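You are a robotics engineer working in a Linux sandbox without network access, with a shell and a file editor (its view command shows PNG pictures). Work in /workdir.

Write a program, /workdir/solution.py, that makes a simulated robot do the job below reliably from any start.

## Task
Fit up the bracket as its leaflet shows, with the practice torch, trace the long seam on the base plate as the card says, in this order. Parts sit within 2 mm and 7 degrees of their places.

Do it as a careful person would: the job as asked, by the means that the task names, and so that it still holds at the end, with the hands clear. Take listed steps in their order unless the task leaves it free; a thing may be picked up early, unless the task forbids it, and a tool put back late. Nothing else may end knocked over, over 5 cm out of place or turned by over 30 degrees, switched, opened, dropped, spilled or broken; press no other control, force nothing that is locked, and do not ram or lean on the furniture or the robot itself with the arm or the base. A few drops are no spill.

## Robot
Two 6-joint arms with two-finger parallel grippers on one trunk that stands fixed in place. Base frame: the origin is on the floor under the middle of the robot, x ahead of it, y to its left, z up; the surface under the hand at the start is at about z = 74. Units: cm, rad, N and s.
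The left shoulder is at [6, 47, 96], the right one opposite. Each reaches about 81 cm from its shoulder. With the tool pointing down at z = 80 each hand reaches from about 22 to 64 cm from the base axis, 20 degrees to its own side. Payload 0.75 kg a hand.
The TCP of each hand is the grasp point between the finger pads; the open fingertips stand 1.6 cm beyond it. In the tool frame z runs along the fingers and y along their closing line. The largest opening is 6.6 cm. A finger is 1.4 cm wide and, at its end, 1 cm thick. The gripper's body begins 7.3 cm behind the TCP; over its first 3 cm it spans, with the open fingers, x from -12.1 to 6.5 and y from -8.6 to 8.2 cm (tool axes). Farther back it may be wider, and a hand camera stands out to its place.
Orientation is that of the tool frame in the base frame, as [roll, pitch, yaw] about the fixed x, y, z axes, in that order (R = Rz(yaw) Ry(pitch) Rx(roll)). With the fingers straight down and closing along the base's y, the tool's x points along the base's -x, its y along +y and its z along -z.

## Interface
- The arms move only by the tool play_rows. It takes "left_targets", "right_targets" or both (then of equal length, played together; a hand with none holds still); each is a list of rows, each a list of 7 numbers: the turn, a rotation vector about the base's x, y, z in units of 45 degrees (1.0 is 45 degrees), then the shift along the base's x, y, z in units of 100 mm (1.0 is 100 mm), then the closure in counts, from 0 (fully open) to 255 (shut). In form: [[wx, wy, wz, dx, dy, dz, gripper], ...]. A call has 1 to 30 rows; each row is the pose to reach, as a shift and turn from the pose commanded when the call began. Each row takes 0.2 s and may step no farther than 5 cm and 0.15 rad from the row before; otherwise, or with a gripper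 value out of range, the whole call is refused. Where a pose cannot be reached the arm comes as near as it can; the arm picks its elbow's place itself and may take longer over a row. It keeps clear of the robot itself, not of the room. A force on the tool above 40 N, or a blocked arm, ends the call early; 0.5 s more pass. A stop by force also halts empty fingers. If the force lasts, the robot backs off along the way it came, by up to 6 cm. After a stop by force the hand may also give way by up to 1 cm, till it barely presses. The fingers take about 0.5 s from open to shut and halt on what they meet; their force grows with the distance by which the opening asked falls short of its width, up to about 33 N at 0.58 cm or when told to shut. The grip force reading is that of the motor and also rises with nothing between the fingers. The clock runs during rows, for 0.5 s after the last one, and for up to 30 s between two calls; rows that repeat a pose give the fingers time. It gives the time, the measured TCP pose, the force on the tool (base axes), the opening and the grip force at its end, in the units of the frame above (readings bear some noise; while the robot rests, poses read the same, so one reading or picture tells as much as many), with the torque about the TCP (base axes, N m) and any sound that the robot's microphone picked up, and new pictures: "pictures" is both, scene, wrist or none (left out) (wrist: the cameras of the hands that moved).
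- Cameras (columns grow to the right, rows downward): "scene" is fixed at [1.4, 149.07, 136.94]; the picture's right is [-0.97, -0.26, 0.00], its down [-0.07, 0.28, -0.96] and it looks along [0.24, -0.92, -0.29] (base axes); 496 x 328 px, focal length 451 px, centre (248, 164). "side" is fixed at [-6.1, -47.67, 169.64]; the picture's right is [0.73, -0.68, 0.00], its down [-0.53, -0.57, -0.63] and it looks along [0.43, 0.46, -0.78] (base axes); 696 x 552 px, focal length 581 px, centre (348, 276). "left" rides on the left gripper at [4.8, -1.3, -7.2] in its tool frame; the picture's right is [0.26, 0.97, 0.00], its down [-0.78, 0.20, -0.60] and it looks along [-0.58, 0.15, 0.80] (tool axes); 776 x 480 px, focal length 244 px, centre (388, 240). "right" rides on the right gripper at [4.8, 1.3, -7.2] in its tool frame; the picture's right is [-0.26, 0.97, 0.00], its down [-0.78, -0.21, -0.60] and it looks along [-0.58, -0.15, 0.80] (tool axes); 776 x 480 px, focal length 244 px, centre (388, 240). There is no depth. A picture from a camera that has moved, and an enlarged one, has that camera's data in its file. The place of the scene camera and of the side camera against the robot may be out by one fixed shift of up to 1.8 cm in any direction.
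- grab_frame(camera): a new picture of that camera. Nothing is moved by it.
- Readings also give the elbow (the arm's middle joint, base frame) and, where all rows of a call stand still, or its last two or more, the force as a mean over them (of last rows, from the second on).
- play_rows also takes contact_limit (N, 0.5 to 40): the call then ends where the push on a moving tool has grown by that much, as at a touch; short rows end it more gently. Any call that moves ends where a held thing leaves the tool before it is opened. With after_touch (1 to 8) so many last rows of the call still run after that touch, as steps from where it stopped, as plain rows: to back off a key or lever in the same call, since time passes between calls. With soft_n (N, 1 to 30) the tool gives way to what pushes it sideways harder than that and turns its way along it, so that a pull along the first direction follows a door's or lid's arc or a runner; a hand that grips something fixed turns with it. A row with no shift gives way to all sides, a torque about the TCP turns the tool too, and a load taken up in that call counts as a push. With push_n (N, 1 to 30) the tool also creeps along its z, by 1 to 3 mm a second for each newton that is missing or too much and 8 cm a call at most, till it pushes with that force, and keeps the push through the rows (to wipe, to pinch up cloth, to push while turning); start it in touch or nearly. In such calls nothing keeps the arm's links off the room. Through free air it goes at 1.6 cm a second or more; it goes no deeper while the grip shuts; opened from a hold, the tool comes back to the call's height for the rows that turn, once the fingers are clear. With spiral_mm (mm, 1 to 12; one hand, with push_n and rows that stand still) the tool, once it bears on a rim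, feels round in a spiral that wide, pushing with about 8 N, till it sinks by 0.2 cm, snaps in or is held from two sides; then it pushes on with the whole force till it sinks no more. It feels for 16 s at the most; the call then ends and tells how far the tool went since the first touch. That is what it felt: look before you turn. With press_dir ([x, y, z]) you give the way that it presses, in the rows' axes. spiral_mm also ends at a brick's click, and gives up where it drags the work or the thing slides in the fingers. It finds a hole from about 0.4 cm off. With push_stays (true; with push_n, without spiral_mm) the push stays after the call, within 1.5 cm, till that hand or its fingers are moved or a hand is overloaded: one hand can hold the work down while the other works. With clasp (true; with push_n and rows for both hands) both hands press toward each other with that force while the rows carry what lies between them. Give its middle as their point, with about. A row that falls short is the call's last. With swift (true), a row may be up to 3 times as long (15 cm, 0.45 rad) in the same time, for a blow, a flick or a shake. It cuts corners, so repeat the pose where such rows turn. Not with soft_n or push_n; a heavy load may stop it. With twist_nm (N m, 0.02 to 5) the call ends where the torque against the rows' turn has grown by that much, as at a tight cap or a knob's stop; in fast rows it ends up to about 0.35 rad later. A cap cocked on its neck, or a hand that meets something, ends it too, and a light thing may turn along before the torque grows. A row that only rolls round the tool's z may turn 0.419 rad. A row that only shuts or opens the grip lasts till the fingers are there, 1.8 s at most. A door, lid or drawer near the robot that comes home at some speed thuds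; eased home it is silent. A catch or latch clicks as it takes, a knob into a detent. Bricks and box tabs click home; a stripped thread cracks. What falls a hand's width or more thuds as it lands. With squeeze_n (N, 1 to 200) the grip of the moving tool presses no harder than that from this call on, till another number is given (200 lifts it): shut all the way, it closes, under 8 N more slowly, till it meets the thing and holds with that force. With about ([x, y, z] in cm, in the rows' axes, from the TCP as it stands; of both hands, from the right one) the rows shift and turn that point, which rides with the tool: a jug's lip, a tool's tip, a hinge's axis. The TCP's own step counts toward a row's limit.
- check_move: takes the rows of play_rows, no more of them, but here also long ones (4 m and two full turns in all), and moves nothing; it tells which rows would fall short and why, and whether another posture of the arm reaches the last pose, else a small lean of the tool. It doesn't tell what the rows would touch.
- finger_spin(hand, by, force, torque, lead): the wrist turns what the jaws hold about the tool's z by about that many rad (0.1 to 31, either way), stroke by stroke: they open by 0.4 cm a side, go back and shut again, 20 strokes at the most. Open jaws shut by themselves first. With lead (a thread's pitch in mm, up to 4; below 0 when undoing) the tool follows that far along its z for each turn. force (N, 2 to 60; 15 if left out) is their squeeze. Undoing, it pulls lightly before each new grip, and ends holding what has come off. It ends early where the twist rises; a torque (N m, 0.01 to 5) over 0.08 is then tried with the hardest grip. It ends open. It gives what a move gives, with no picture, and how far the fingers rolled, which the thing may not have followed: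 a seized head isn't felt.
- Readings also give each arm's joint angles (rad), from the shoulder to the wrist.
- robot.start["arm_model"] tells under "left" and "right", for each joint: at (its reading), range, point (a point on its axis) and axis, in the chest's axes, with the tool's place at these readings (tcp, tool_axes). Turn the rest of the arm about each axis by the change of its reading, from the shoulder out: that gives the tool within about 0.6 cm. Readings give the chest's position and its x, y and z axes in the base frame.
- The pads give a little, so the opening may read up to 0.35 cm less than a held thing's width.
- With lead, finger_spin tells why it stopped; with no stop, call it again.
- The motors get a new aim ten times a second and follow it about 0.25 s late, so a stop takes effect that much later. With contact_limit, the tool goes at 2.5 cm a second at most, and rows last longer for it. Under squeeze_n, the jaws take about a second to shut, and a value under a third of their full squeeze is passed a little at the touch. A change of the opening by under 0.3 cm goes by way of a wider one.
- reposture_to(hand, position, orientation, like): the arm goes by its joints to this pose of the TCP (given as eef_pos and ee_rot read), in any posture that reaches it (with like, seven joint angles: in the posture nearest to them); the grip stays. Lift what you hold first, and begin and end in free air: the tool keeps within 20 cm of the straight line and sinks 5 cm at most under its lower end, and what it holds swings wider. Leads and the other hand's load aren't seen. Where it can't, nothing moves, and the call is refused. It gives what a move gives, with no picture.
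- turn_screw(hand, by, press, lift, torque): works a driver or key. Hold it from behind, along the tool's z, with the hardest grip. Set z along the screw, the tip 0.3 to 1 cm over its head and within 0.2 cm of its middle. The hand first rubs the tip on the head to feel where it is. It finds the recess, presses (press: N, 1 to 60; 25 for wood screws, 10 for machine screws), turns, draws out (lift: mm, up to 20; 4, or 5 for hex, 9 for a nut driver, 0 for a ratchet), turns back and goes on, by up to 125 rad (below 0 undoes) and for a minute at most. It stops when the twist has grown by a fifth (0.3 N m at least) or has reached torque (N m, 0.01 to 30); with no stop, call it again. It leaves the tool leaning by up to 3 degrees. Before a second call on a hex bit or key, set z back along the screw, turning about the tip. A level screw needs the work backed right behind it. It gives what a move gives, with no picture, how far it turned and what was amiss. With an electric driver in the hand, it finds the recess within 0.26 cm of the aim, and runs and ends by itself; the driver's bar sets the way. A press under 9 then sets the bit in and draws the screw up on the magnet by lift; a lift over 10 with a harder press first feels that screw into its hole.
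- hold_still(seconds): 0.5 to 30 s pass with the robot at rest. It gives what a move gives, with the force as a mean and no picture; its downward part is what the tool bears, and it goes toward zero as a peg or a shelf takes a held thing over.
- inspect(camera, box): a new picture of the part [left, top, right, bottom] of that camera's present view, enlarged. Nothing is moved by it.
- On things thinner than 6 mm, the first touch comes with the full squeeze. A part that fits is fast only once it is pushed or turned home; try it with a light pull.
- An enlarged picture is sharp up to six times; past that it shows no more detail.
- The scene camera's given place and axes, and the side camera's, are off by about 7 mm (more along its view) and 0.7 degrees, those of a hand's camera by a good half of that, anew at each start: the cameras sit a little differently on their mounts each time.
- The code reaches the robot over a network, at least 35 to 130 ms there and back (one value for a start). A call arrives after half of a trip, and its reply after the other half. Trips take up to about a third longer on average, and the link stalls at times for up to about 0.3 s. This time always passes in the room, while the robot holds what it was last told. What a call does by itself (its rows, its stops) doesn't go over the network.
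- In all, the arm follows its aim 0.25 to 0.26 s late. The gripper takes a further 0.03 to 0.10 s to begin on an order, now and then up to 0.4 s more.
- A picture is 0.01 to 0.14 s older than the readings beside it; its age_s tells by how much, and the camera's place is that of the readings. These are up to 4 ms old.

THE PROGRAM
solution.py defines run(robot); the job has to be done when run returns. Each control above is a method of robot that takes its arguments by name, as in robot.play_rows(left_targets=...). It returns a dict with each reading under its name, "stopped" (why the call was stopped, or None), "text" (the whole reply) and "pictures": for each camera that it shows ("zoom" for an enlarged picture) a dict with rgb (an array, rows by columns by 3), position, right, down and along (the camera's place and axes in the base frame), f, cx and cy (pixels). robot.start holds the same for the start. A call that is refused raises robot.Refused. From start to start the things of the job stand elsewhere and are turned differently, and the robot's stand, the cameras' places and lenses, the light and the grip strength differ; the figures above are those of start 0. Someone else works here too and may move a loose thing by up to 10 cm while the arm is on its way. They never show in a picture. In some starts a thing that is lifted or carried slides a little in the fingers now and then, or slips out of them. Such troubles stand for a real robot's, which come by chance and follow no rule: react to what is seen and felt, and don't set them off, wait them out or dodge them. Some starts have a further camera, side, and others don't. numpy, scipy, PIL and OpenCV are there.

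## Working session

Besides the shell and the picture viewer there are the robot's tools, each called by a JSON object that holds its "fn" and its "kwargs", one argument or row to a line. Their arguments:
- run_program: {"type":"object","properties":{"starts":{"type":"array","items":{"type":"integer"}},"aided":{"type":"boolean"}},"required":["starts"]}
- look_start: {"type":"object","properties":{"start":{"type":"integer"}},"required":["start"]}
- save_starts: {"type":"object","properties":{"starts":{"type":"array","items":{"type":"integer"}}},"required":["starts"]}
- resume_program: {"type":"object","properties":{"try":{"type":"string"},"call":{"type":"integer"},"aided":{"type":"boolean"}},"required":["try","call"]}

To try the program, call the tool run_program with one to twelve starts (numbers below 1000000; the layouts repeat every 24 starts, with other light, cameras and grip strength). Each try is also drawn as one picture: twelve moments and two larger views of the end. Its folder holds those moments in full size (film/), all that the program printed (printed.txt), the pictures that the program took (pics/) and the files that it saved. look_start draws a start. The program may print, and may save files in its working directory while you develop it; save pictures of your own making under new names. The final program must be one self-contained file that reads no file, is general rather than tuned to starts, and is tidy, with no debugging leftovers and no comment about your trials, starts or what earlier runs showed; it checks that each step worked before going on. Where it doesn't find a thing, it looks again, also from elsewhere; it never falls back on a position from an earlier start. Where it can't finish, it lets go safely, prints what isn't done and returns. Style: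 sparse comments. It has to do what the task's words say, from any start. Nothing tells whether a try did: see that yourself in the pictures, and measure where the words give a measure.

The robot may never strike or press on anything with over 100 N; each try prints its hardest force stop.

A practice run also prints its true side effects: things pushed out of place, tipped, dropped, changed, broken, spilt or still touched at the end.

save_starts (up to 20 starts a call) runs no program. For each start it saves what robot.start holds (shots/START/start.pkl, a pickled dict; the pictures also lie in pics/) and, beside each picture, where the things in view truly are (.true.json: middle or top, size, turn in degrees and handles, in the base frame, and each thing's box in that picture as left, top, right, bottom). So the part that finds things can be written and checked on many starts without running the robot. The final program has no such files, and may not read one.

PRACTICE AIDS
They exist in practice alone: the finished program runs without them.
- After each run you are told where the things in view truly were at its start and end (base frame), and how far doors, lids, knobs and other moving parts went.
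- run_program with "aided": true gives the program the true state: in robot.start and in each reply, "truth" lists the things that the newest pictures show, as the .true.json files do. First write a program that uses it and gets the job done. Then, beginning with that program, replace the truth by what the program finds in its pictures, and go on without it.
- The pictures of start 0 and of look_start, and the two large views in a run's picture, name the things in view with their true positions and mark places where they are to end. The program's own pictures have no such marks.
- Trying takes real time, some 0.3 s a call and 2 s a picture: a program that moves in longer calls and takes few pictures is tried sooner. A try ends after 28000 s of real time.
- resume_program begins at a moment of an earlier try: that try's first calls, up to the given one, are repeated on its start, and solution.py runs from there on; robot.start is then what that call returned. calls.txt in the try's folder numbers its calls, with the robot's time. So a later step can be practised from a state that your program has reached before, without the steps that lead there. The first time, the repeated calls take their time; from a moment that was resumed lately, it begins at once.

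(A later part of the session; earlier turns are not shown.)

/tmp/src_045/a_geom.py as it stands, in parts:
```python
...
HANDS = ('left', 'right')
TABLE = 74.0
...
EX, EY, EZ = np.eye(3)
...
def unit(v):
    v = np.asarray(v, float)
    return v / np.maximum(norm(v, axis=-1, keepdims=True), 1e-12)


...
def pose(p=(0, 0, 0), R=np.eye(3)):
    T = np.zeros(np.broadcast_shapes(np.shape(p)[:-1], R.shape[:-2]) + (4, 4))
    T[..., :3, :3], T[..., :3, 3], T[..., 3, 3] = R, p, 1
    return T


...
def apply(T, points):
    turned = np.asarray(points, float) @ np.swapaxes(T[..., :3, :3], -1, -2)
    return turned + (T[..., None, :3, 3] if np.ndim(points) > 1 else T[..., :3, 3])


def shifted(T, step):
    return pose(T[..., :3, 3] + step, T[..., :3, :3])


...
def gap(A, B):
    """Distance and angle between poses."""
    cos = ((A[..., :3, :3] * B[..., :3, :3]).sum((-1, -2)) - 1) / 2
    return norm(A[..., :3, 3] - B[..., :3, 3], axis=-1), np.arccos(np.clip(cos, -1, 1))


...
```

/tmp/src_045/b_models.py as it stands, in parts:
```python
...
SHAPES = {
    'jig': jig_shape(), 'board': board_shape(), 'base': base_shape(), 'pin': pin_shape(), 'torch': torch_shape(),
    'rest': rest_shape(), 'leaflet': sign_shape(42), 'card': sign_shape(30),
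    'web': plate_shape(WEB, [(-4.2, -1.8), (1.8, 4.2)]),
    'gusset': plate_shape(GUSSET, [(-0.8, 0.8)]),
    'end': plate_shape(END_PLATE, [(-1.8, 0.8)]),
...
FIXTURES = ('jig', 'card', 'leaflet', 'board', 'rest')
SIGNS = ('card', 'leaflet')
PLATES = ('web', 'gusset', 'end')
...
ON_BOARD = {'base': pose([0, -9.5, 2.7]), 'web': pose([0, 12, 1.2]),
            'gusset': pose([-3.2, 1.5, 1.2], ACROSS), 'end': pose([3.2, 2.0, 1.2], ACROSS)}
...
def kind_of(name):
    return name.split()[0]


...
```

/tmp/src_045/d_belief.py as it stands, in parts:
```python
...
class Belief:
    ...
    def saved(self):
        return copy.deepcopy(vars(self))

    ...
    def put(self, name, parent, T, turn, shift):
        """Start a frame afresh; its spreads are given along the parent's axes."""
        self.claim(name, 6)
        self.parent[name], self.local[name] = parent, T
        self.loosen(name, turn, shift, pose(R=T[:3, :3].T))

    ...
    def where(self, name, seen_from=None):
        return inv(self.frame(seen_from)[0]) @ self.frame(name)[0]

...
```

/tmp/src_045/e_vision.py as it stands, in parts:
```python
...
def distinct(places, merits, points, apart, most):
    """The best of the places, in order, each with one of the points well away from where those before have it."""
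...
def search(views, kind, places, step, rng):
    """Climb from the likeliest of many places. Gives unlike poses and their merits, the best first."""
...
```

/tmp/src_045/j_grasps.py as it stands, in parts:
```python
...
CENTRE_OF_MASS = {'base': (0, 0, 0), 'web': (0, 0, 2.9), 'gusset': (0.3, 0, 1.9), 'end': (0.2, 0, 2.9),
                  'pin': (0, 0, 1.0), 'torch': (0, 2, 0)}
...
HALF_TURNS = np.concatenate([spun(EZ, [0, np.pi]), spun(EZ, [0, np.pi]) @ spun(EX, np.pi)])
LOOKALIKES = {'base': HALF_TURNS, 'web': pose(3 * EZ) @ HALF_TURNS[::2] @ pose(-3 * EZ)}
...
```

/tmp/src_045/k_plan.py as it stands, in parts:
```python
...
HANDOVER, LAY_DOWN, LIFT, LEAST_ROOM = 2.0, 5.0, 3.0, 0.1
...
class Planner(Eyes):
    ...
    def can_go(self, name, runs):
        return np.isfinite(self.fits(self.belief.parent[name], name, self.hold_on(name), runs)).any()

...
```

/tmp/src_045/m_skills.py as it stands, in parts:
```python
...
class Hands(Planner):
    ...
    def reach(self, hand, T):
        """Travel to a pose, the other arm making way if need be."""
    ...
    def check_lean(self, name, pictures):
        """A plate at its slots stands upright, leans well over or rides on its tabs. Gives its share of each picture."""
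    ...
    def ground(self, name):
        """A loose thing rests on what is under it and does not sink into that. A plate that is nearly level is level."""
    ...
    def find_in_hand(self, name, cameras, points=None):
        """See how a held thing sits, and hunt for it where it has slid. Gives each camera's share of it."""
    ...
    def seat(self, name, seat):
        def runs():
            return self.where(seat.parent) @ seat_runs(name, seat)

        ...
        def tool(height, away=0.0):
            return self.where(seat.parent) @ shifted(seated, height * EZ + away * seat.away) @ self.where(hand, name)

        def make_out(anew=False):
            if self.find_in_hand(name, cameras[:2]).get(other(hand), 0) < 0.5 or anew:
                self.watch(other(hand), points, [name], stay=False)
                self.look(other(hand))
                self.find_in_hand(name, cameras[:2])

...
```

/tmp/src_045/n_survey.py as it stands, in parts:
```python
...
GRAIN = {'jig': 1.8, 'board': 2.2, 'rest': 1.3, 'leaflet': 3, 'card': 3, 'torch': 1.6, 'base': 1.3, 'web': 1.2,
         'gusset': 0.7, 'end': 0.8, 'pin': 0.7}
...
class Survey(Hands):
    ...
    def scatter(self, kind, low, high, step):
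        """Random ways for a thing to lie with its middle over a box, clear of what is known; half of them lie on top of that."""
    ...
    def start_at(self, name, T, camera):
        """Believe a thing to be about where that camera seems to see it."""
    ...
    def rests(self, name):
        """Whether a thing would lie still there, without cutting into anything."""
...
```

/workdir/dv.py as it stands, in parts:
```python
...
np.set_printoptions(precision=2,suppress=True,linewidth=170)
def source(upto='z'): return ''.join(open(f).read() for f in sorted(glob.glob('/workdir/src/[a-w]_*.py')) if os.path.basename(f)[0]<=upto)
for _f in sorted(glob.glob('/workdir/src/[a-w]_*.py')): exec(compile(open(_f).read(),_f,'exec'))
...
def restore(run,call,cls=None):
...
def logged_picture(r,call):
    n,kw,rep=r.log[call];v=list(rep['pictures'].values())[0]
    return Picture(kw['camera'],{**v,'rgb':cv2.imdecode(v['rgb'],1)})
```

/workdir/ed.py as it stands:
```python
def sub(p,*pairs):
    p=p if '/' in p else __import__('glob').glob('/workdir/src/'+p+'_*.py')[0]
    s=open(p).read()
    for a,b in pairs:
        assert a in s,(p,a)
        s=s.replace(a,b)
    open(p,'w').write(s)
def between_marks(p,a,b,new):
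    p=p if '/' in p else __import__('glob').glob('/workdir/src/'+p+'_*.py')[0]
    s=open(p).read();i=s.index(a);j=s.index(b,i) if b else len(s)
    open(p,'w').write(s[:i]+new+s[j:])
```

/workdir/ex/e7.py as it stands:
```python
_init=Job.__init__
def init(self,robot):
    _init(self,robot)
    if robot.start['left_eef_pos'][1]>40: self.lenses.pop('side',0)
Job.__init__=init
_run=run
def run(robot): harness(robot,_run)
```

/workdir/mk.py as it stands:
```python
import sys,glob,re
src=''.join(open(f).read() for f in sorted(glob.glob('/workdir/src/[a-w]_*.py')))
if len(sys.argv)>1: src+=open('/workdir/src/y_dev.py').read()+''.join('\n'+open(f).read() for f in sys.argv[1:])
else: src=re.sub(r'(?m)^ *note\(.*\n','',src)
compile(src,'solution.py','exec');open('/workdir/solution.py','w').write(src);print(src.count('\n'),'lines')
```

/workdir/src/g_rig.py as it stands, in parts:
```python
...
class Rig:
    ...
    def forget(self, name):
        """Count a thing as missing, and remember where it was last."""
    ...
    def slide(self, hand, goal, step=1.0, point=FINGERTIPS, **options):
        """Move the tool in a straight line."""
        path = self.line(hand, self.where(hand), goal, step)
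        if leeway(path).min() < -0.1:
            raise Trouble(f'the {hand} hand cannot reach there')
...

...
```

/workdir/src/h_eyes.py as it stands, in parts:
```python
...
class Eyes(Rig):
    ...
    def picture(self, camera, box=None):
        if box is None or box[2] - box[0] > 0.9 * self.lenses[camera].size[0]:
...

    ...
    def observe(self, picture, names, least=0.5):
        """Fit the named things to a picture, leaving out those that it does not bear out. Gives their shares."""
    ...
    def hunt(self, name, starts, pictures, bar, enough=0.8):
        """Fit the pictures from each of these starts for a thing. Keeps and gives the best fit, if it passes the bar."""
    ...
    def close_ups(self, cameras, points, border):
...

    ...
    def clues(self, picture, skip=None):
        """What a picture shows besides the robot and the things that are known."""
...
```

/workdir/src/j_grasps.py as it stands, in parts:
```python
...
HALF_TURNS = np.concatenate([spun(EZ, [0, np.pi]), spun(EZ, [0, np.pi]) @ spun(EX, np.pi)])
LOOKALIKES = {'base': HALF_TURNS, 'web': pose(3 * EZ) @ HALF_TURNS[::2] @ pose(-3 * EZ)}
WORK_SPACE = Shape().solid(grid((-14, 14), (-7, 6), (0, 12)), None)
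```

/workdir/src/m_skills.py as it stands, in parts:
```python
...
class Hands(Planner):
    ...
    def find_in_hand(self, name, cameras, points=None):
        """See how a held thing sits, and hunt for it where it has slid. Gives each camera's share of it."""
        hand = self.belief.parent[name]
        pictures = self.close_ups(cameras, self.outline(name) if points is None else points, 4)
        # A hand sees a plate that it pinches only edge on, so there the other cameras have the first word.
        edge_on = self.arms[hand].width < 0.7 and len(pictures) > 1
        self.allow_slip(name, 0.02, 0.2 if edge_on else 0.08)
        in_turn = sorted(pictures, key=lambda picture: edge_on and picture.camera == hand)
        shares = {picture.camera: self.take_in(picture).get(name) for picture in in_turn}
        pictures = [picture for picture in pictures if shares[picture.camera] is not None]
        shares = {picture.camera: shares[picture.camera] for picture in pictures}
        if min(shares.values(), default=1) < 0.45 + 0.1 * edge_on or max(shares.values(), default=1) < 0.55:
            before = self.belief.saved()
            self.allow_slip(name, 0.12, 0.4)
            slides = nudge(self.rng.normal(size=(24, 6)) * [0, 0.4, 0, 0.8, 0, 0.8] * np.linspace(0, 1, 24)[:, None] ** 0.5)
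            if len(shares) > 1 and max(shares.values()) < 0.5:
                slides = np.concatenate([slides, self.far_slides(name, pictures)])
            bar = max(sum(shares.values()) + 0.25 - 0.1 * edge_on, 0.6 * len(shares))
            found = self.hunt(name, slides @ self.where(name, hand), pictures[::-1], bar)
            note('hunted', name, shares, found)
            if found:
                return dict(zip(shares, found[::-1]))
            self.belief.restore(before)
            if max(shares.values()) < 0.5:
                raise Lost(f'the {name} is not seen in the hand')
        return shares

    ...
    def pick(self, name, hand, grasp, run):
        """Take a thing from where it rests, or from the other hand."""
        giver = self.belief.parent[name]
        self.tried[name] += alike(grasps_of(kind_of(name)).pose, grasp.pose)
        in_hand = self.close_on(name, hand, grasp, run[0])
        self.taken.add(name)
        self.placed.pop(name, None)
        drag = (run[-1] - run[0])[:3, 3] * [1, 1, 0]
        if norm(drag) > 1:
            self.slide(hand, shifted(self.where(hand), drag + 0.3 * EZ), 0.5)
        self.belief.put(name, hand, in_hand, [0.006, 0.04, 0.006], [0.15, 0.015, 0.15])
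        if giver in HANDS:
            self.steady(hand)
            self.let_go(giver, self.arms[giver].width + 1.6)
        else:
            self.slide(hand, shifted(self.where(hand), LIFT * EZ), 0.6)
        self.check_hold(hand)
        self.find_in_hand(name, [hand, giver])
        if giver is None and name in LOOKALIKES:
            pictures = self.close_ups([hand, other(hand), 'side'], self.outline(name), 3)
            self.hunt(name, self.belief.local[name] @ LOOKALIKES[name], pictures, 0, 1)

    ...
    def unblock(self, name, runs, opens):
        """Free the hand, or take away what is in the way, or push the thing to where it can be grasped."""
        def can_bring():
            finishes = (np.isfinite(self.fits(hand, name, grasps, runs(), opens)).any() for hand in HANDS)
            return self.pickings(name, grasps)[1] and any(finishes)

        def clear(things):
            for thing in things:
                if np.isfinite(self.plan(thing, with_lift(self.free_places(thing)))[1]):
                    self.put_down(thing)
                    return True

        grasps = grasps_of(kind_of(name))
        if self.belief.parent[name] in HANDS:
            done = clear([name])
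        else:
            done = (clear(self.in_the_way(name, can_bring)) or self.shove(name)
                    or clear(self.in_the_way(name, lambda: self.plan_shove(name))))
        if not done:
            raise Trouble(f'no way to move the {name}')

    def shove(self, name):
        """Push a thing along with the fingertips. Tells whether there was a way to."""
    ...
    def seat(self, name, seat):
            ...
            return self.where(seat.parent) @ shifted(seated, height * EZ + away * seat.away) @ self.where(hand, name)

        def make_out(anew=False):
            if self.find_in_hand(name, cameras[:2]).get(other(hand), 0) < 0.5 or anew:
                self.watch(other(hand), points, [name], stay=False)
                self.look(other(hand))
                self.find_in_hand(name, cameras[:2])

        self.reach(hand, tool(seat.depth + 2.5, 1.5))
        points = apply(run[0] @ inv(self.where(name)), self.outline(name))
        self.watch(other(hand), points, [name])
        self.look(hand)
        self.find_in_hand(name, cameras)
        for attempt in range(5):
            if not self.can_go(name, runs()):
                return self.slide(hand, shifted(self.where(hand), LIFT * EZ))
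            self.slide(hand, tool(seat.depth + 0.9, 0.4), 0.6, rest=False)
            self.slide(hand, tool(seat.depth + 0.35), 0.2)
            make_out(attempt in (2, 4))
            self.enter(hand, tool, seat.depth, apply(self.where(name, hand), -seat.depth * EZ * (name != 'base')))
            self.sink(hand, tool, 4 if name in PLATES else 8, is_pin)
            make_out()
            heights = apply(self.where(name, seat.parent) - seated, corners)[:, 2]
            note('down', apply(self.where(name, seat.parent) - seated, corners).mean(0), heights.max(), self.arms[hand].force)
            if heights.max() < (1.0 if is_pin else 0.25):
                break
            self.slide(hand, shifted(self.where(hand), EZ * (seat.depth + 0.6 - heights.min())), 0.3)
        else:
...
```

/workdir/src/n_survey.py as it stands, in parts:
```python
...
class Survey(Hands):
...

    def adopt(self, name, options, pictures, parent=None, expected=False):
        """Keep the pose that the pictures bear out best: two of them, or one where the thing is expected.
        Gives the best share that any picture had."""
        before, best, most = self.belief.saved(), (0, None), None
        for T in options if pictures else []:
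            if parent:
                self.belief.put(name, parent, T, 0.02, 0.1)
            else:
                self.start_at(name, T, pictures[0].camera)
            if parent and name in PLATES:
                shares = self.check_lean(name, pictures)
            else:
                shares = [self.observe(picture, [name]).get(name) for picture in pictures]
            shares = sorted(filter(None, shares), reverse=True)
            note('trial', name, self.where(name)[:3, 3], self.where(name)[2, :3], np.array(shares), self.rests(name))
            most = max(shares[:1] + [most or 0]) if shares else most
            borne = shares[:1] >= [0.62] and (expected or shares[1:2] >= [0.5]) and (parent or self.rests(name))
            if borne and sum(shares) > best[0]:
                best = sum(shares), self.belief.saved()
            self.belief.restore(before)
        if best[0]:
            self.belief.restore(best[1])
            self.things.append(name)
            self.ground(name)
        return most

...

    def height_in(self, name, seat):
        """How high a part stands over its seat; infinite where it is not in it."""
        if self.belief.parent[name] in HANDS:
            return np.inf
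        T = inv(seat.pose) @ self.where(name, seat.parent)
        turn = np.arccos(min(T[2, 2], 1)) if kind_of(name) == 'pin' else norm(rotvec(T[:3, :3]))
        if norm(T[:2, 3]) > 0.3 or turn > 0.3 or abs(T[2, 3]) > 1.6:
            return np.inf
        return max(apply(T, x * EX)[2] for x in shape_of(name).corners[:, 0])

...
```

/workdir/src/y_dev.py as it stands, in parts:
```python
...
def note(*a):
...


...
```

```bash
cd /workdir; cat > /tmp/e1.py <<'P'
import sys; sys.path.insert(0,'/workdir')
from ed import *
between_marks('n','    def adopt(self, name','    def height_in','''    def shows_face(self, name, camera):
        """Whether a camera sees more than the edge of a plate, which any line could mimic."""
        return name not in PLATES or abs(unit(self.where(camera + ' camera', name)[:3, 3])[1]) > 0.2

    def adopt(self, name, options, pictures, parent=None, expected=False):
        """Keep the pose that the pictures bear out best: two of them, or one for a fixture or where the thing is expected.
        Gives the best share that any picture had."""
        before, best, most = self.belief.saved(), (-np.inf, None), None
        for T in options if pictures else []:
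            if parent:
                self.belief.put(name, parent, T, 0.02, 0.1)
            else:
                self.start_at(name, T, pictures[0].camera)
            if parent and name in PLATES:
                shares = self.check_lean(name, pictures)
            else:
                shares = [self.observe(picture, [name]).get(name, 0) for picture in pictures]
            faced = any(share >= 0.55 and self.shows_face(name, picture.camera) for share, picture in zip(shares, pictures))
            shares = sorted(filter(None, shares), reverse=True)
            note('trial', name, self.where(name)[:3, 3], self.where(name)[2, :3], np.array(shares), self.rests(name), faced)
            most = max(shares[:1] + [most or 0]) if shares else most
            borne = shares[:1] >= [0.62] and (expected or shares[1:2] >= [0.5] or name in FIXTURES and shares[0] >= 0.7)
            support = sum(share - 0.55 for share in shares)
            if borne and (parent or faced and self.rests(name)) and support > best[0]:
                best = support, self.belief.saved()
            self.belief.restore(before)
        if best[1]:
            self.belief.restore(best[1])
            self.things.append(name)
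            self.ground(name)
        return most

    def find(self, name, overviews, cameras):
        """Search the overviews for a thing, then close-ups of the likeliest spots."""
        kind, lift = kind_of(name), 0 if name in FIXTURES else 1.2
        step, low, high = GRAIN[kind], [22, -66], [92 if name in SIGNS else 72, 52]
        if name in self.last_seen:
            low, high = (np.clip(self.last_seen[name][:2] + way, low, high) for way in (-17, 17))
        places = self.scatter(kind, [*low, TABLE], [*high, TABLE + lift], step)
        places, merits = search([self.clues(picture) for picture in overviews], kind, places, step, self.rng)
        note('search', name, [(T[:2, 3].round().tolist(), round(float(m), 2)) for T, m in zip(places, merits)][:5])
        middle = [SHAPES[kind].corners.mean(0)]
        for T in places[distinct(places, merits - max(0.16, 0.6 * merits[0]), middle, 3, 3)]:
            pictures = self.close_ups(cameras, apply(T, SHAPES[kind].corners), 3)
            options = T @ pose(1.2 * step * np.array([0 * EX, EX, -EX, EY, -EY]))
            if lift and pictures:
                spot = np.r_[apply(T, CENTRE_OF_MASS[kind])[:2], TABLE + 1.4]
                near = self.scatter(kind, spot - [1.5, 1.5, 1.4], spot + [1.5, 1.5, 1.4], step / 2)
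                options, fine = search([self.clues(picture) for picture in pictures], kind, near, step / 2, self.rng)
                note('fine', fine[:6])
                options = options[fine >= 0.8 * fine[0]][:4]
            share = self.adopt(name, options, pictures)
            if name in self.things:
                return
            if (share or 0) >= 0.62:
                self.hints.setdefault(name, apply(T, middle)[0])

''')
sub('j',("LOOKALIKES = {'base': HALF_TURNS, 'web': pose(3 * EZ) @ HALF_TURNS[::2] @ pose(-3 * EZ)}",
 "LOOKALIKES = {'base': HALF_TURNS, 'web': pose(3 * EZ) @ HALF_TURNS[::2] @ pose(-3 * EZ),\n              'gusset': HALF_TURNS[:2], 'end': HALF_TURNS[:2]}"))
sub('m',("if giver is None and name in LOOKALIKES:","if giver is None and name in ('base', 'web'):"),
 ("""            found = self.hunt(name, slides @ self.where(name, hand), pictures[::-1], bar)
""","""            starts = [*self.where(name, hand) @ LOOKALIKES.get(name, HALF_TURNS[:1]), *slides[1:] @ self.where(name, hand)]
            found = self.hunt(name, starts, pictures[::-1], bar)
"""),
 ("""        if not done:
            raise""","""        if not done:
            if self.belief.parent[name] not in HANDS:
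                self.forget(name)
            raise"""),
 ("""        self.reach(hand, tool(seat.depth + 2.5, 1.5))
""","""        def has_slid():
            shift, turn = gap(hold, self.where(hand, name))
            return shift > 1 or turn > 0.16 or not self.can_go(name, runs())

        hold = self.where(hand, name)
        self.reach(hand, tool(seat.depth + 2.5, 1.5))
"""),
 ("""            if not self.can_go(name, runs()):
                return self.slide(hand, shifted(self.where(hand), LIFT * EZ))
            self.slide(hand, tool(seat.depth + 0.9, 0.4), 0.6, rest=False)
            self.slide(hand, tool(seat.depth + 0.35), 0.2)
            make_out(attempt in (2, 4))
""","""            if not has_slid():
                self.slide(hand, tool(seat.depth + 0.9, 0.4), 0.6, rest=False)
                self.slide(hand, tool(seat.depth + 0.35), 0.2)
                make_out(attempt in (2, 4))
            if has_slid():
                note('slid', name, gap(hold, self.where(hand, name)))
                return self.slide(hand, shifted(self.where(hand), LIFT * EZ))
"""))
P
python3 /tmp/e1.py; grep -n "def gap" -A5 src/a_geom.py;  grep -n "def pose" -A10 src/a_geom.py
cat > /tmp/x1.py <<'P'
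import sys,time; sys.path.insert(0,'/workdir')
import dv
from dv import *
dv.note=lambda *a:print('   ',*a)
def prep(run,call):
    r=restore(run+'$',call); r.tried=defaultdict(int); return r
# board
for run,call,calls,xy in (('045_start150',22,(21,22),(49,10)),('045_start147',58,(57,58),(48,26))):
    r=prep(run,call); T=r.where('board').copy(); r.things=[t for t in r.things if t!='board']
    pics=[logged_picture(r,c) for c in calls]; t=time.time()
    print(run,T[:3,3]); r.adopt('board',T@pose(1.2*2.2*np.array([0*EX,EX,-EX,EY,-EY])),pics); print(r.where('board')[:3,3],time.time()-t)
# end at home
r=prep('045_start152',38); r.things=[t for t in r.things if t!='end']
pics=[logged_picture(r,c) for c in (36,37,38)]
r.adopt('end',ON_BOARD['end']@HALF_TURNS[:2],pics,'board',True); print(r.where('end','board')[:3,0],ON_BOARD['end'][:3,0])
# in hand
for call,calls in ((514,(513,514)),(537,(535,536,537))):
    r=prep('045_start152',call-1 if 0 else call)
    pics=[logged_picture(r,c) for c in calls]; r.close_ups=lambda *a:pics
    T=r.where('end',r.belief.parent['end']).copy()
    print(r.find_in_hand('end',[p.camera for p in pics]),gap(T,r.where('end',r.belief.parent['end'])))
P
python3 /tmp/x1.py 2>&1 | cut -c1-200
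```

```text
95:def gap(A, B):
96-    """Distance and angle between poses."""
97-    cos = ((A[..., :3, :3] * B[..., :3, :3]).sum((-1, -2)) - 1) / 2
98-    return norm(A[..., :3, 3] - B[..., :3, 3], axis=-1), np.arccos(np.clip(cos, -1, 1))
99-
100-
56:def pose(p=(0, 0, 0), R=np.eye(3)):
57-    T = np.zeros(np.broadcast_shapes(np.shape(p)[:-1], R.shape[:-2]) + (4, 4))
58-    T[..., :3, :3], T[..., :3, 3], T[..., 3, 3] = R, p, 1
59-    return T
60-
61-
62-def spun(axis, angles):
63-    return pose(R=rot(np.multiply.outer(angles, axis)))
64-
65-
66-def inv(T):
045_start150 [48.96 10.23 74.  ]
    trial board [49.   10.18 74.  ] [-0. -0.  1.] [0.64 0.51] True True
    trial board [49.   10.18 74.  ] [-0. -0.  1.] [0.64 0.52] True True
    trial board [49.   10.18 74.  ] [-0. -0.  1.] [0.64 0.51] True True
    trial board [54.91  9.24 73.99] [0. 0. 1.] [0.54 0.48] True False
    trial board [46.21 10.68 73.99] [-0. -0.  1.] [0.93 0.77] True True
[46.21 10.68 73.99] 1.6880922317504883
045_start147 [47.71 25.68 73.99]
    trial board [47.7  25.7  73.99] [ 0. -0.  1.] [0.62 0.61] True True
    trial board [47.7  25.7  73.99] [ 0. -0.  1.] [0.62 0.61] True True
    trial board [47.7  25.71 73.99] [ 0. -0.  1.] [0.62 0.61] True True
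    trial board [53.87 26.61 73.99] [ 0. -0.  1.] [0.51 0.51] True False
    trial board [45.21 25.35 73.99] [ 0. -0.  1.] [0.89 0.76] True True
[45.21 25.35 73.99] 1.6976368427276611
    trial end [45.72  8.72 75.14] [ 0. -0.  1.] [0.95 0.77] False True
    trial end [45.71  8.69 75.21] [0.   0.01 1.  ] [0.83 0.82 0.41] False True
[-0.  1.  0.] [0. 1. 0.]
    hunted end {'left': np.float64(0.26961537879164565), 'right': np.float64(0.3061251349699737)} [np.float64(0.7458429402917208), np.float64(0.5300718371612287)]
{'left': np.float64(0.5300718371612287), 'right': np.float64(0.7458429402917208)} (np.float64(3.6583850963720996), np.float64(0.5694149942179132))
    hunted end {'right': np.float64(0.3532037009765815), 'left': np.float64(0.5987128016903611), 'side': np.float64(0.43874334340144294)} [np.float64(0.691746908894605), np.float64(0.7456458957190637)
{'right': np.float64(0.7735396364418101), 'left': np.float64(0.7456458957190637), 'side': np.float64(0.691746908894605)} (np.float64(0.5757009258171327), np.float64(3.1361954496673925))
```

```bash
cd /workdir && python3 mk.py ex/e7.py && wc -l solution.py && ls runs | tail -30
```

```text
2747 lines
2747 solution.py
041_start130
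041_start131
041_start132
041_start133
041_start134
042_start135
042_start136
042_start137
042_start138
042_start139
042_start140
042_start141
042_start142
042_start143
042_start144
042_start145
042_start146
043_start138
044_start138
044_start162
045_start147
045_start148
045_start149
045_start150
045_start151
045_start152
045_start153
045_start154
045_start160
045_start186
```

```bash
cd /workdir && cat src/m_skills.py
```

```text
# ---------------------------------------------------------------- handling

PARKED = {'left': np.array([-0.25, -0.45, 1.9, 0, 1.35, 0]), 'right': np.array([0.25, -0.45, 1.9, 0, 1.35, 0])}


class Hands(Planner):
    def __init__(self, robot):
        super().__init__(robot)
        self.taken, self.placed = set(), {}

    def park(self, hand):
        if abs(self.arms[hand].q - PARKED[hand]).max() > 0.1:
            self.travel(hand, PARKED[hand])

    def reach(self, hand, T):
        """Travel to a pose, the other arm making way if need be."""
        goal, rival = self.joints(hand, T), other(hand)
        if leeway(goal) < -0.1:
            raise Trouble(f'the {hand} hand cannot reach there')
        if not self.held(rival):
            path = self.steps(hand, self.arms[hand].q, goal)
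            if self.room(hand, path, self.skin(hand), [(shape, T) for shape, T in self.arm_bulk(rival)], 4, -99).min() < 4:
                self.park(rival)
        self.travel(hand, goal)
        self.check_hold(hand)

    def shape_hand(self, hand, opening):
        """Set the opening of an empty hand, away from all that its fingers could touch."""
        skin = np.vstack([hand_skin(hand, width) for width in np.linspace(self.arms[hand].width, opening, 4)])
        if self.room(hand, self.arms[hand].q[None], skin, self.obstacles(hand)) < 0.5:
            self.park(hand)
        self.grip(hand, opening)

    def watch(self, hand, points, skip=(), sweep=(), floor=TABLE, stay=True):
        """Bring a free hand to where its camera has a good view of the points, across the other hand's view."""
        arm, middle, count, uniform = self.arms[hand], points.mean(0), 900, self.rng.uniform
        along = unit(middle - SHOULDER[hand]) - uniform(0, 1.2, (count, 1)) ** 2 * EZ
        along = unit(along + self.rng.normal(size=(count, 3)) * 0.6)
        turns = tool_axes(along, np.cross(EZ, along) + self.rng.normal(size=(count, 3)) * 0.4)
        mount = self.where(hand + ' camera', hand)
        ahead = mount[:3, 3] + uniform(15, 40, (count, 1)) * (EZ - uniform(0, 0.4, (count, 1)) * EX)
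        q = np.vstack([arm.q] * stay + [self.joints(hand, pose(middle, turns) @ pose(-ahead), 1)])
        q = q[leeway(q) > 0.05]
        q = q[self.room(hand, q, hand_skin(hand, MOST_OPEN), self.obstacles(hand) + list(sweep), 5, floor) > 3.5]
        eyes = self.true_pose(hand, q) @ mount
        local, sight = apply(inv(eyes), points), middle - eyes[:, :3, 3]
        seen = self.lenses[hand].shows(local, 15)
        for shape, T in hand_bulk(hand, inv(mount), arm.width)[1:]:
            seen[seen] = ~hidden(local[seen], shape, T, 0)
        for (k, point), (shape, T) in itertools.product(enumerate(points), self.obstacles(hand, skip)):
            seen[:, k] &= ~hidden(eyes[:, :3, 3] - point, shape, shifted(T, -point), -0.05)
        crossing = norm(np.cross(unit(sight), unit(middle - self.where(other(hand) + ' camera')[:3, 3])), axis=1)
        change = norm(unit(sight) - unit(middle - self.where(hand + ' camera')[:3, 3]), axis=1)
        merit = seen.mean(1) ** 2 * (0.5 + crossing) / (norm(sight, axis=1) + 14)
        merit *= 1 - 0.25 * (q != arm.q).any(1) if stay else ramp(change, 0, 0.6)
        for best in q[np.argsort(-merit)[:3]]:
            if (best == arm.q).all():
                return
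            path = self.route(hand, best)
            if path is not None:
                self.play(hand, path)
                return

    def outline(self, name):
        skin = SKINS.get(kind_of(name), shape_of(name).corners)
        return apply(self.where(name), skin[::len(skin) // 30 + 1])

    def study(self, name, cameras):
        """Look at a thing and what is round it. Gives the best share of its edges that was seen."""
        shares = [self.take_in(picture).get(name) for picture in self.close_ups(cameras, self.outline(name), 4)]
        return max([share for share in shares if share is not None], default=None)

    def sweep(self, hand, tools):
        return [part for q in self.joints(hand, tools) for part in self.arm_bulk(hand, q=q)]

    def confirm(self, name, hand, tools):
        """Before a hand goes on to these poses, see that a thing is still there. The other hand helps out of a poor view."""
        share = self.study(name, [hand])
        if share is None or 0.3 < share < 0.5:
            self.watch(other(hand), self.outline(name), [name], self.sweep(hand, tools))
            share = self.study(name, [other(hand), 'side'])
        if (share or 0) < 0.5:
            self.lose(name)
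        self.check_others()

    def loose_things(self):
        return [name for name in self.things if name not in FIXTURES and self.belief.parent[name] in (None, 'board')]

    def check_others(self):
        """Call for a look round where a loose part did not show in its place: once, unless it proves to have moved."""
        for name in self.loose_things():
            if self.shown.get(name, 1) < 0.22 and name not in self.queried:
                self.queried.add(name)
                raise Lost(f'the {name} may have been moved')

    def check_lean(self, name, pictures):
        """A plate at its slots stands upright, leans well over or rides on its tabs. Gives its share of each picture."""
        T = now = self.belief.local[name] @ spun(EX, -np.arcsin(self.belief.local[name][2, 1]))
        if name in self.placed:
            T = self.placed[name].pose
        differs = abs(twist_of(inv(T) @ now) * [0, 8, 8, 1, 1, 1.5]).max() > 0.3
        self.belief.put(name, self.belief.parent[name], T, 0.012, 0.05 if name in self.placed else 0.1)
        shares = self.hunt(name, [T, now] if differs else [T], pictures, -1)
        leaning, riding = T @ spun(EX, [-0.42, -0.28, -0.15, 0.15, 0.28, 0.42]), [shifted(T, SEATS[name].depth * EZ)]
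        for starts, turn, shift, margin in ((leaning, [0.05, 0, 0], 0.04, 0.2), (riding, 0.03, [0.25, 0.15, 0.1], 0.1)):
            if any(0 < share < 0.62 for share in shares):
                before = self.belief.saved()
                self.belief.loosen(name, turn, shift)
                better = self.hunt(name, starts, pictures, sum(shares) + margin)
                if better:
                    shares = better
                else:
                    self.belief.restore(before)
        return shares

    def ground(self, name):
        """A loose thing rests on what is under it and does not sink into that. A plate that is nearly level is level."""
        if name in FIXTURES or self.belief.parent[name]:
            return
        up = self.where(name)[:3, :3] @ RESTS[kind_of(name)][0, 2, :3]
        rise = np.ptp(apply(self.where(name), shape_of(name).corners)[:, :2] @ up[:2])
        if name in ('base', *PLATES) and rise < 0.35 < abs(up[2]):
            self.belief.loosen(name, 0.02, 0)
            self.belief.measure(self.belief.frame(name)[1][:2], np.cross(up, EZ * up[2])[:2], 0.002)
        for attempt in range(3):
            T, J = self.belief.frame(name)
            points = apply(T, SKINS[kind_of(name)])
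            gaps, raised = distances(np.stack([points, points + 0.1 * EZ]), self.scenery([name]), 1)
            lowest = np.where(raised - gaps > 0.09, gaps, np.inf).argmin()
            if -0.6 < gaps[lowest] < (-0.04 if attempt else 0.7):
                self.belief.loosen(name, 0, gaps[lowest] / 2 * EZ, pose(R=T[:3, :3].T))
                self.belief.measure((adjoint(pose(-points[lowest])) @ J)[5:], -gaps[[lowest]], 0.04)

    def allow_slip(self, name, turn, shift):
        """A held thing may turn and slide in the plane of the pads. A plate that is held by its faces hardly tilts."""
        hand = self.belief.parent[name]
        tilt = 0.03 if self.arms[hand].width < 0.7 else 0.15
        self.belief.loosen(name, turn * np.array([tilt, 1, tilt]), shift * np.array([1, 0.1, 1]), self.where(hand, name))

    def far_slides(self, name, pictures, count=30000):
        """Of all ways that a held thing can sit between the fingers, those that the pictures suggest."""
        hand, shape = self.belief.parent[name], shape_of(name)
        pinched = self.rng.choice(apply(self.where(name, hand), SKINS[kind_of(name)]), count) * [1, 0, 1]
        depths, turns = self.rng.uniform(-6, 1, (count, 1)), self.rng.uniform(-np.pi, np.pi, count)
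        slides = pose(depths * EZ) @ spun(EY, turns) @ pose(-pinched)
        places, views = self.where(hand) @ slides @ self.where(name, hand), [self.clues(picture, name) for picture in pictures]
        merits = sum(view.edged(shape, places, 0.6, self.rng) * view.painted(shape, places, 0.6) for view in views)
        return slides[distinct(places, merits, shape.corners[::3], 1.5, 12)]

    def find_in_hand(self, name, cameras, points=None):
        """See how a held thing sits, and hunt for it where it has slid. Gives each camera's share of it."""
        hand = self.belief.parent[name]
        pictures = self.close_ups(cameras, self.outline(name) if points is None else points, 4)
        # A hand sees a plate that it pinches only edge on, so there the other cameras have the first word.
        edge_on = self.arms[hand].width < 0.7 and len(pictures) > 1
        self.allow_slip(name, 0.02, 0.2 if edge_on else 0.08)
        in_turn = sorted(pictures, key=lambda picture: edge_on and picture.camera == hand)
        shares = {picture.camera: self.take_in(picture).get(name) for picture in in_turn}
        pictures = [picture for picture in pictures if shares[picture.camera] is not None]
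        shares = {picture.camera: shares[picture.camera] for picture in pictures}
        if min(shares.values(), default=1) < 0.45 + 0.1 * edge_on or max(shares.values(), default=1) < 0.55:
            before = self.belief.saved()
            self.allow_slip(name, 0.12, 0.4)
            slides = nudge(self.rng.normal(size=(24, 6)) * [0, 0.4, 0, 0.8, 0, 0.8] * np.linspace(0, 1, 24)[:, None] ** 0.5)
            if len(shares) > 1 and max(shares.values()) < 0.5:
                slides = np.concatenate([slides, self.far_slides(name, pictures)])
            bar = max(sum(shares.values()) + 0.25 - 0.1 * edge_on, 0.6 * len(shares))
            starts = [*self.where(name, hand) @ LOOKALIKES.get(name, HALF_TURNS[:1]), *slides[1:] @ self.where(name, hand)]
            found = self.hunt(name, starts, pictures[::-1], bar)
            note('hunted', name, shares, found)
            if found:
                return dict(zip(shares, found[::-1]))
            self.belief.restore(before)
            if max(shares.values()) < 0.5:
                raise Lost(f'the {name} is not seen in the hand')
        return shares

    def close_on(self, name, hand, grasp, place):
        """Shut a hand on a thing, as if that were at the place. Gives how the thing then sits in the hand."""
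        giver, like = self.belief.parent[name], inv(self.where(name)) @ place

        def goal():
            return self.where(name) @ like @ grasp.pose

        def approach(back, step, **options):
            self.slide(hand, backed(goal(), back), step, **options)
            if gap(self.where(hand), backed(goal(), back))[0] > 0.7:
                self.slide(hand, backed(goal()))
                raise Trouble(f'the {hand} hand touched something on its way to the {name}')

        self.shape_hand(hand, grasp.opening)
        self.reach(hand, backed(goal()))
        if giver in HANDS:
            if self.find_in_hand(name, [giver, hand]).get(hand, 1) < 0.45:
                raise Trouble(f'the {hand} hand does not make out the {name}')
        else:
            self.belief.loosen(name, [0, 0, 0.01], [0.1, 0.1, 0.02], pose(R=self.where(name)[:3, :3].T))
            self.confirm(name, hand, goal()[None])
        back = self.clear_at(name, like @ grasp.pose)
        approach(back, 1.0)
        self.study(name, [hand, giver])
        self.settle(hand, backed(goal(), back), tolerance=0.15)
        approach(0, 0.5, contact_limit=18)
        self.settle(hand, goal(), tolerance=0.1, upright=0.7)
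        if giver is None:
            self.touch_down(hand, name)
        off = twist_of(inv(self.where(hand)) @ goal()) * [0, 1, 0, 1, 0, 1]
        if abs(self.grip(hand, 0) - grasp.width + 0.1) > 0.35:
            self.let_go(hand, grasp.opening)
            if giver in HANDS:
                raise Trouble(f'the {hand} hand missed the {name}')
            self.lose(name)
        return nudge(off) @ inv(grasp.pose)

    def pick(self, name, hand, grasp, run):
        """Take a thing from where it rests, or from the other hand."""
        giver = self.belief.parent[name]
        self.tried[name] += alike(grasps_of(kind_of(name)).pose, grasp.pose)
        in_hand = self.close_on(name, hand, grasp, run[0])
        self.taken.add(name)
        self.placed.pop(name, None)
        drag = (run[-1] - run[0])[:3, 3] * [1, 1, 0]
        if norm(drag) > 1:
            self.slide(hand, shifted(self.where(hand), drag + 0.3 * EZ), 0.5)
        self.belief.put(name, hand, in_hand, [0.006, 0.04, 0.006], [0.15, 0.015, 0.15])
        if giver in HANDS:
            self.steady(hand)
            self.let_go(giver, self.arms[giver].width + 1.6)
        else:
            self.slide(hand, shifted(self.where(hand), LIFT * EZ), 0.6)
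        self.check_hold(hand)
        self.find_in_hand(name, [hand, giver])
        if giver is None and name in ('base', 'web'):
            pictures = self.close_ups([hand, other(hand), 'side'], self.outline(name), 3)
            self.hunt(name, self.belief.local[name] @ LOOKALIKES[name], pictures, 0, 1)

    def straighten(self, name, place):
        """Set a leaning plate upright, by shutting the fingers on it where it should stand."""
        grasps = grasps_of(name)
        grasps = Grasp(*(values[grasps.width < 1] for values in grasps._replace(opening=grasps.opening + 2.2)))
        costs = np.array([self.fits(hand, name, grasps, place[None, None])[0] for hand in HANDS]) + grasps.cost / 3
        h, j = np.unravel_index(costs.argmin(), costs.shape)
        if np.isfinite(costs[h, j]):
            self.close_on(name, HANDS[h], Grasp(*(values[j] for values in grasps)), place)
            self.let_go(HANDS[h], grasps.opening[j])
            self.belief.put(name, 'base', self.where(None, 'base') @ place, 0.02, 0.08)
            self.check_plates(HANDS[h])

    def check_plates(self, hand):
        """See whether the plates that stand in the base plate have come to lean."""
        plates = [name for name in PLATES if name in self.things and self.belief.parent[name] == 'base']
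        if plates:
            pictures = self.close_ups([other(hand), 'side', hand], np.vstack([self.outline(name) for name in plates]), 2)
            for picture in pictures:
                self.take_in(picture)
            for name in plates:
                self.check_lean(name, pictures)

    def clear_at(self, name, tool):
        """How far behind a grasp the fingertips are clear of the thing."""
        skin = apply(inv(tool), SKINS[kind_of(name)])
        return min(PAD_END + 0.4 - skin[abs(skin[:, 0]) < 1.5, 2].min(initial=1), BACK_OFF)

    def steady(self, hand):
        """Take up or give up a weight without moving."""
        self.play(hand, self.arms[hand].q[None])

    def let_go(self, hand, opening):
        self.steady(hand)
        self.grip(hand, opening)
        self.slide(hand, backed(self.where(hand)), 0.7)

    def bring(self, name, runs, opens=True):
        """Get a thing into a hand that can take it along one of the runs. Gives the hand and the run."""
        for _ in range(10):
            step, cost = self.plan(name, runs(), opens)
            holder = self.belief.parent[name]
            if np.isinf(cost):
                self.unblock(name, runs, opens)
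            elif step.action == 'finish':
                return step.hand, step.run
            elif step.action == 'lay':
                self.lay(name, holder, step.run[0])
            elif step.action == 'pass':
                self.reach(holder, step.run[0] @ self.where(holder, name))
                self.pick(name, step.hand, step.grasp, [self.where(name)])
            else:
                self.pick(name, step.hand, step.grasp, step.run)
        raise Trouble(f'no way to bring the {name} to its place')

    def put_down(self, name, home=None):
        """Lay a thing back where it was, if the hand can do that directly, or else on a free part of the table."""
        if home is not None and self.can_go(name, with_lift(home[None])):
            return self.lay(name, self.belief.parent[name], home)
        places = self.free_places(name)
        hand, run = self.bring(name, lambda: with_lift(places))
        self.lay(name, hand, run[0])

    def in_the_way(self, name, possible):
        """The fewest movable things that have to go before something is possible."""
        def possible_without(gone):
            self.things = [thing for thing in everything if thing not in gone]
            result = possible()
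            self.things = everything
            return result

        everything = self.things
        gone = [thing for thing in self.loose_things() if thing != name]
        if not possible_without(gone):
            return []
        for thing in sorted(gone, key=lambda thing: self.belief.parent[thing] is None):
            if possible_without(set(gone) - {thing}):
                gone.remove(thing)
        return gone

    def unblock(self, name, runs, opens):
        """Free the hand, or take away what is in the way, or push the thing to where it can be grasped."""
        def can_bring():
            finishes = (np.isfinite(self.fits(hand, name, grasps, runs(), opens)).any() for hand in HANDS)
            return self.pickings(name, grasps)[1] and any(finishes)

        def clear(things):
            for thing in things:
                if np.isfinite(self.plan(thing, with_lift(self.free_places(thing)))[1]):
                    self.put_down(thing)
                    return True

        grasps = grasps_of(kind_of(name))
        if self.belief.parent[name] in HANDS:
            done = clear([name])
        else:
            done = (clear(self.in_the_way(name, can_bring)) or self.shove(name)
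                    or clear(self.in_the_way(name, lambda: self.plan_shove(name))))
        if not done:
            if self.belief.parent[name] not in HANDS:
                self.forget(name)
            raise Trouble(f'no way to move the {name}')

    def shove(self, name):
        """Push a thing along with the fingertips. Tells whether there was a way to."""
        planned, start = self.plan_shove(name), self.where(name)
        if not planned:
            return False
        hand, stroke, opening, place = planned
        self.shape_hand(hand, opening)
        self.reach(hand, backed(stroke[0]))
        self.confirm(name, hand, stroke[::4])
        if gap(start, self.where(name))[0] > 1:
            self.lose(name)
        moved = self.where(name) @ inv(start)
        stroke = shifted(stroke, (moved @ stroke[0] - stroke[0])[:3, 3])
        self.settle(hand, backed(stroke[0], 1.2), tolerance=0.15)
        self.slide(hand, stroke[0], 0.5)
        self.touch_down(hand, name)
        self.play(hand, self.joints(hand, shifted(stroke, (self.where(hand) - stroke[0])[2, 3] * EZ)), push=2)
        note('shoved', (self.where(hand) - stroke[-1])[:3, 3], self.arms[hand].force, place[:3, 3])
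        self.slide(hand, backed(stroke[-3]), 0.6)
        self.belief.put(name, None, place, [0.03, 0.03, 0.15], [0.6, 0.6, 0.1])
        self.taken.add(name)
        self.check_resting(name, hand)
        return True

    def touch_down(self, hand, name):
        """Bring fingertips that are just over what a thing lies on down onto that."""
        tips = apply(self.where(hand), hand_skin(hand, self.arms[hand].width)[:2 * len(FINGER_SKIN)])
        under, lower = distances(np.stack([tips, tips - 0.1 * EZ]), self.scenery([name]), 1).min(1)
        if under - lower > 0.09 and under < 0.4:
            self.slide(hand, shifted(self.where(hand), -(under + 0.05) * EZ), 0.1)

    def check_resting(self, name, hand):
        if (self.study(name, [hand, other(hand), 'side']) or 0) < 0.55:
            self.lose(name)
        self.ground(name)

    def lay(self, name, hand, place):
        stands = name in PLATES and not let_fall(name, place)
        self.reach(hand, shifted(place, LIFT * EZ) @ self.where(hand, name))
        self.watch(other(hand), self.outline(name), [name])
        with contextlib.suppress(Lost):
            self.find_in_hand(name, [hand, other(hand)])
        self.check_others()
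        self.slide(hand, shifted(place, 0.5 * EZ) @ self.where(hand, name), 0.5)
        self.settle(hand, shifted(place, 0.5 * EZ) @ self.where(hand, name), tolerance=0.15, turn=0.008 if stands else None)
        self.sink(hand, lambda height: shifted(place, height * EZ) @ self.where(hand, name))
        self.belief.put(name, None, shifted(place, -let_fall(name, place) * EZ), 0.02 if stands else 0.05, [0.3, 0.3, 0.05])
        self.let_go(hand, self.arms[hand].width + 1.6)
        self.check_resting(name, hand)

    def enter(self, hand, tool, rim, foot):
        """Take a held thing's foot past the rim of its opening: by the shoulder alone, so that it cannot drift."""
        arm, entry = self.arms[hand], self.joints(hand, tool(rim - 0.05))
        down = np.eye(6)[1] / -jacobian(hand, entry, foot)[5, 1]
        self.settle(hand, self.true_pose(hand, entry - 0.3 * down), foot, 0.05, 0.3)
        note('over', (self.where(hand) - tool(rim))[:3, 3])
        drop = apply(self.where(hand) - tool(rim - 0.25), foot)[2]
        self.play(hand, np.linspace(arm.q, arm.q + drop * down, 6)[1:], rest=False)

    def sink(self, hand, tool, force=4, clicks=False):
        """Go on down to height 0, pressing a little where it sticks, and harder where a click is due."""
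        def height():
            return (self.where(hand) - tool(0))[2, 3]

        push = 0
        self.heard.clear()
        for _ in range(16):
            before = height()
            self.slide(hand, tool(max(before - 0.35, -0.2)), 0.12, rest=False, push=push)
            note('sink', push, round(height(), 2), self.arms[hand].force)
            if before - height() < 0.12:
                push += 4
            if self.clicked() or push > (20 if clicks and height() < 1 else force if height() > 0.15 else 0):
                return

    def clicked(self):
        return any('snap' in sound or 'click' in sound for sound in self.heard)

    def seat(self, name, seat):
        def runs():
            return self.where(seat.parent) @ seat_runs(name, seat)

        hand, run = self.bring(name, runs)
        seated, cameras = inv(self.where(seat.parent)) @ run[0], [hand, other(hand), 'side']
        is_pin, corners = kind_of(name) == 'pin', shape_of(name).corners

        def tool(height, away=0.0):
            return self.where(seat.parent) @ shifted(seated, height * EZ + away * seat.away) @ self.where(hand, name)

        def make_out(anew=False):
            if self.find_in_hand(name, cameras[:2]).get(other(hand), 0) < 0.5 or anew:
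                self.watch(other(hand), points, [name], stay=False)
                self.look(other(hand))
                self.find_in_hand(name, cameras[:2])

        def has_slid():
            shift, turn = gap(hold, self.where(hand, name))
            return shift > 1 or turn > 0.16 or not self.can_go(name, runs())

        hold = self.where(hand, name)
        self.reach(hand, tool(seat.depth + 2.5, 1.5))
        points = apply(run[0] @ inv(self.where(name)), self.outline(name))
        self.watch(other(hand), points, [name])
        self.look(hand)
        self.find_in_hand(name, cameras)
        for attempt in range(5):
            if not has_slid():
                self.slide(hand, tool(seat.depth + 0.9, 0.4), 0.6, rest=False)
                self.slide(hand, tool(seat.depth + 0.35), 0.2)
                make_out(attempt in (2, 4))
            if has_slid():
                note('slid', name, gap(hold, self.where(hand, name)))
                return self.slide(hand, shifted(self.where(hand), LIFT * EZ))
            self.enter(hand, tool, seat.depth, apply(self.where(name, hand), -seat.depth * EZ * (name != 'base')))
            self.sink(hand, tool, 4 if name in PLATES else 8, is_pin)
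            make_out()
            heights = apply(self.where(name, seat.parent) - seated, corners)[:, 2]
            note('down', apply(self.where(name, seat.parent) - seated, corners).mean(0), heights.max(), self.arms[hand].force)
            if heights.max() < (1.0 if is_pin else 0.25):
                break
            self.slide(hand, shifted(self.where(hand), EZ * (seat.depth + 0.6 - heights.min())), 0.3)
        else:
            raise Trouble(f'the {name} does not go in')
        self.belief.attach(name, seat.parent)
        self.placed[name] = seat
        self.let_go(hand, self.arms[hand].width + 1.6)
        self.belief.loosen(name, 0.06, 0.12)
        self.study(name, [other(hand), hand])
        self.check_plates(hand)
        note('seated', twist_of(inv(seated) @ self.where(name, seat.parent)))
        if is_pin and not self.clicked():
            self.press(name)

    def press(self, name):
        """Press a pin home with shut fingertips."""
        tips = fingertips(range(0, 360, 20), 0)

        def top():
            return pose(apply(self.where(name), 2.4 * EZ))

        costs = np.array([self.fits(hand, name, tips, with_lift(top()[None]))[0] for hand in HANDS]) + tips.cost
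        h, j = np.unravel_index(costs.argmin(), costs.shape)
        hand = HANDS[h]
        if np.isinf(costs[h, j]):
            raise Trouble(f'no way to press the {name}')

        def goal(height):
            return shifted(top() @ tips.pose[j], height * EZ)

        self.shape_hand(hand, 0)
        self.reach(hand, goal(3))
        self.look(hand)
        self.slide(hand, goal(0.8))
        self.study(name, [hand])
        self.settle(hand, goal(0.5), tolerance=0.12)
        self.sink(hand, lambda height: goal(height - 0.5), 8, True)
        self.steady(hand)
        self.slide(hand, goal(3))
        self.belief.loosen(name, 0.05, [0.05, 0.05, 0.4])
        self.study(name, [hand])
        note('pressed', self.where(name, 'base')[:3, 3])
```

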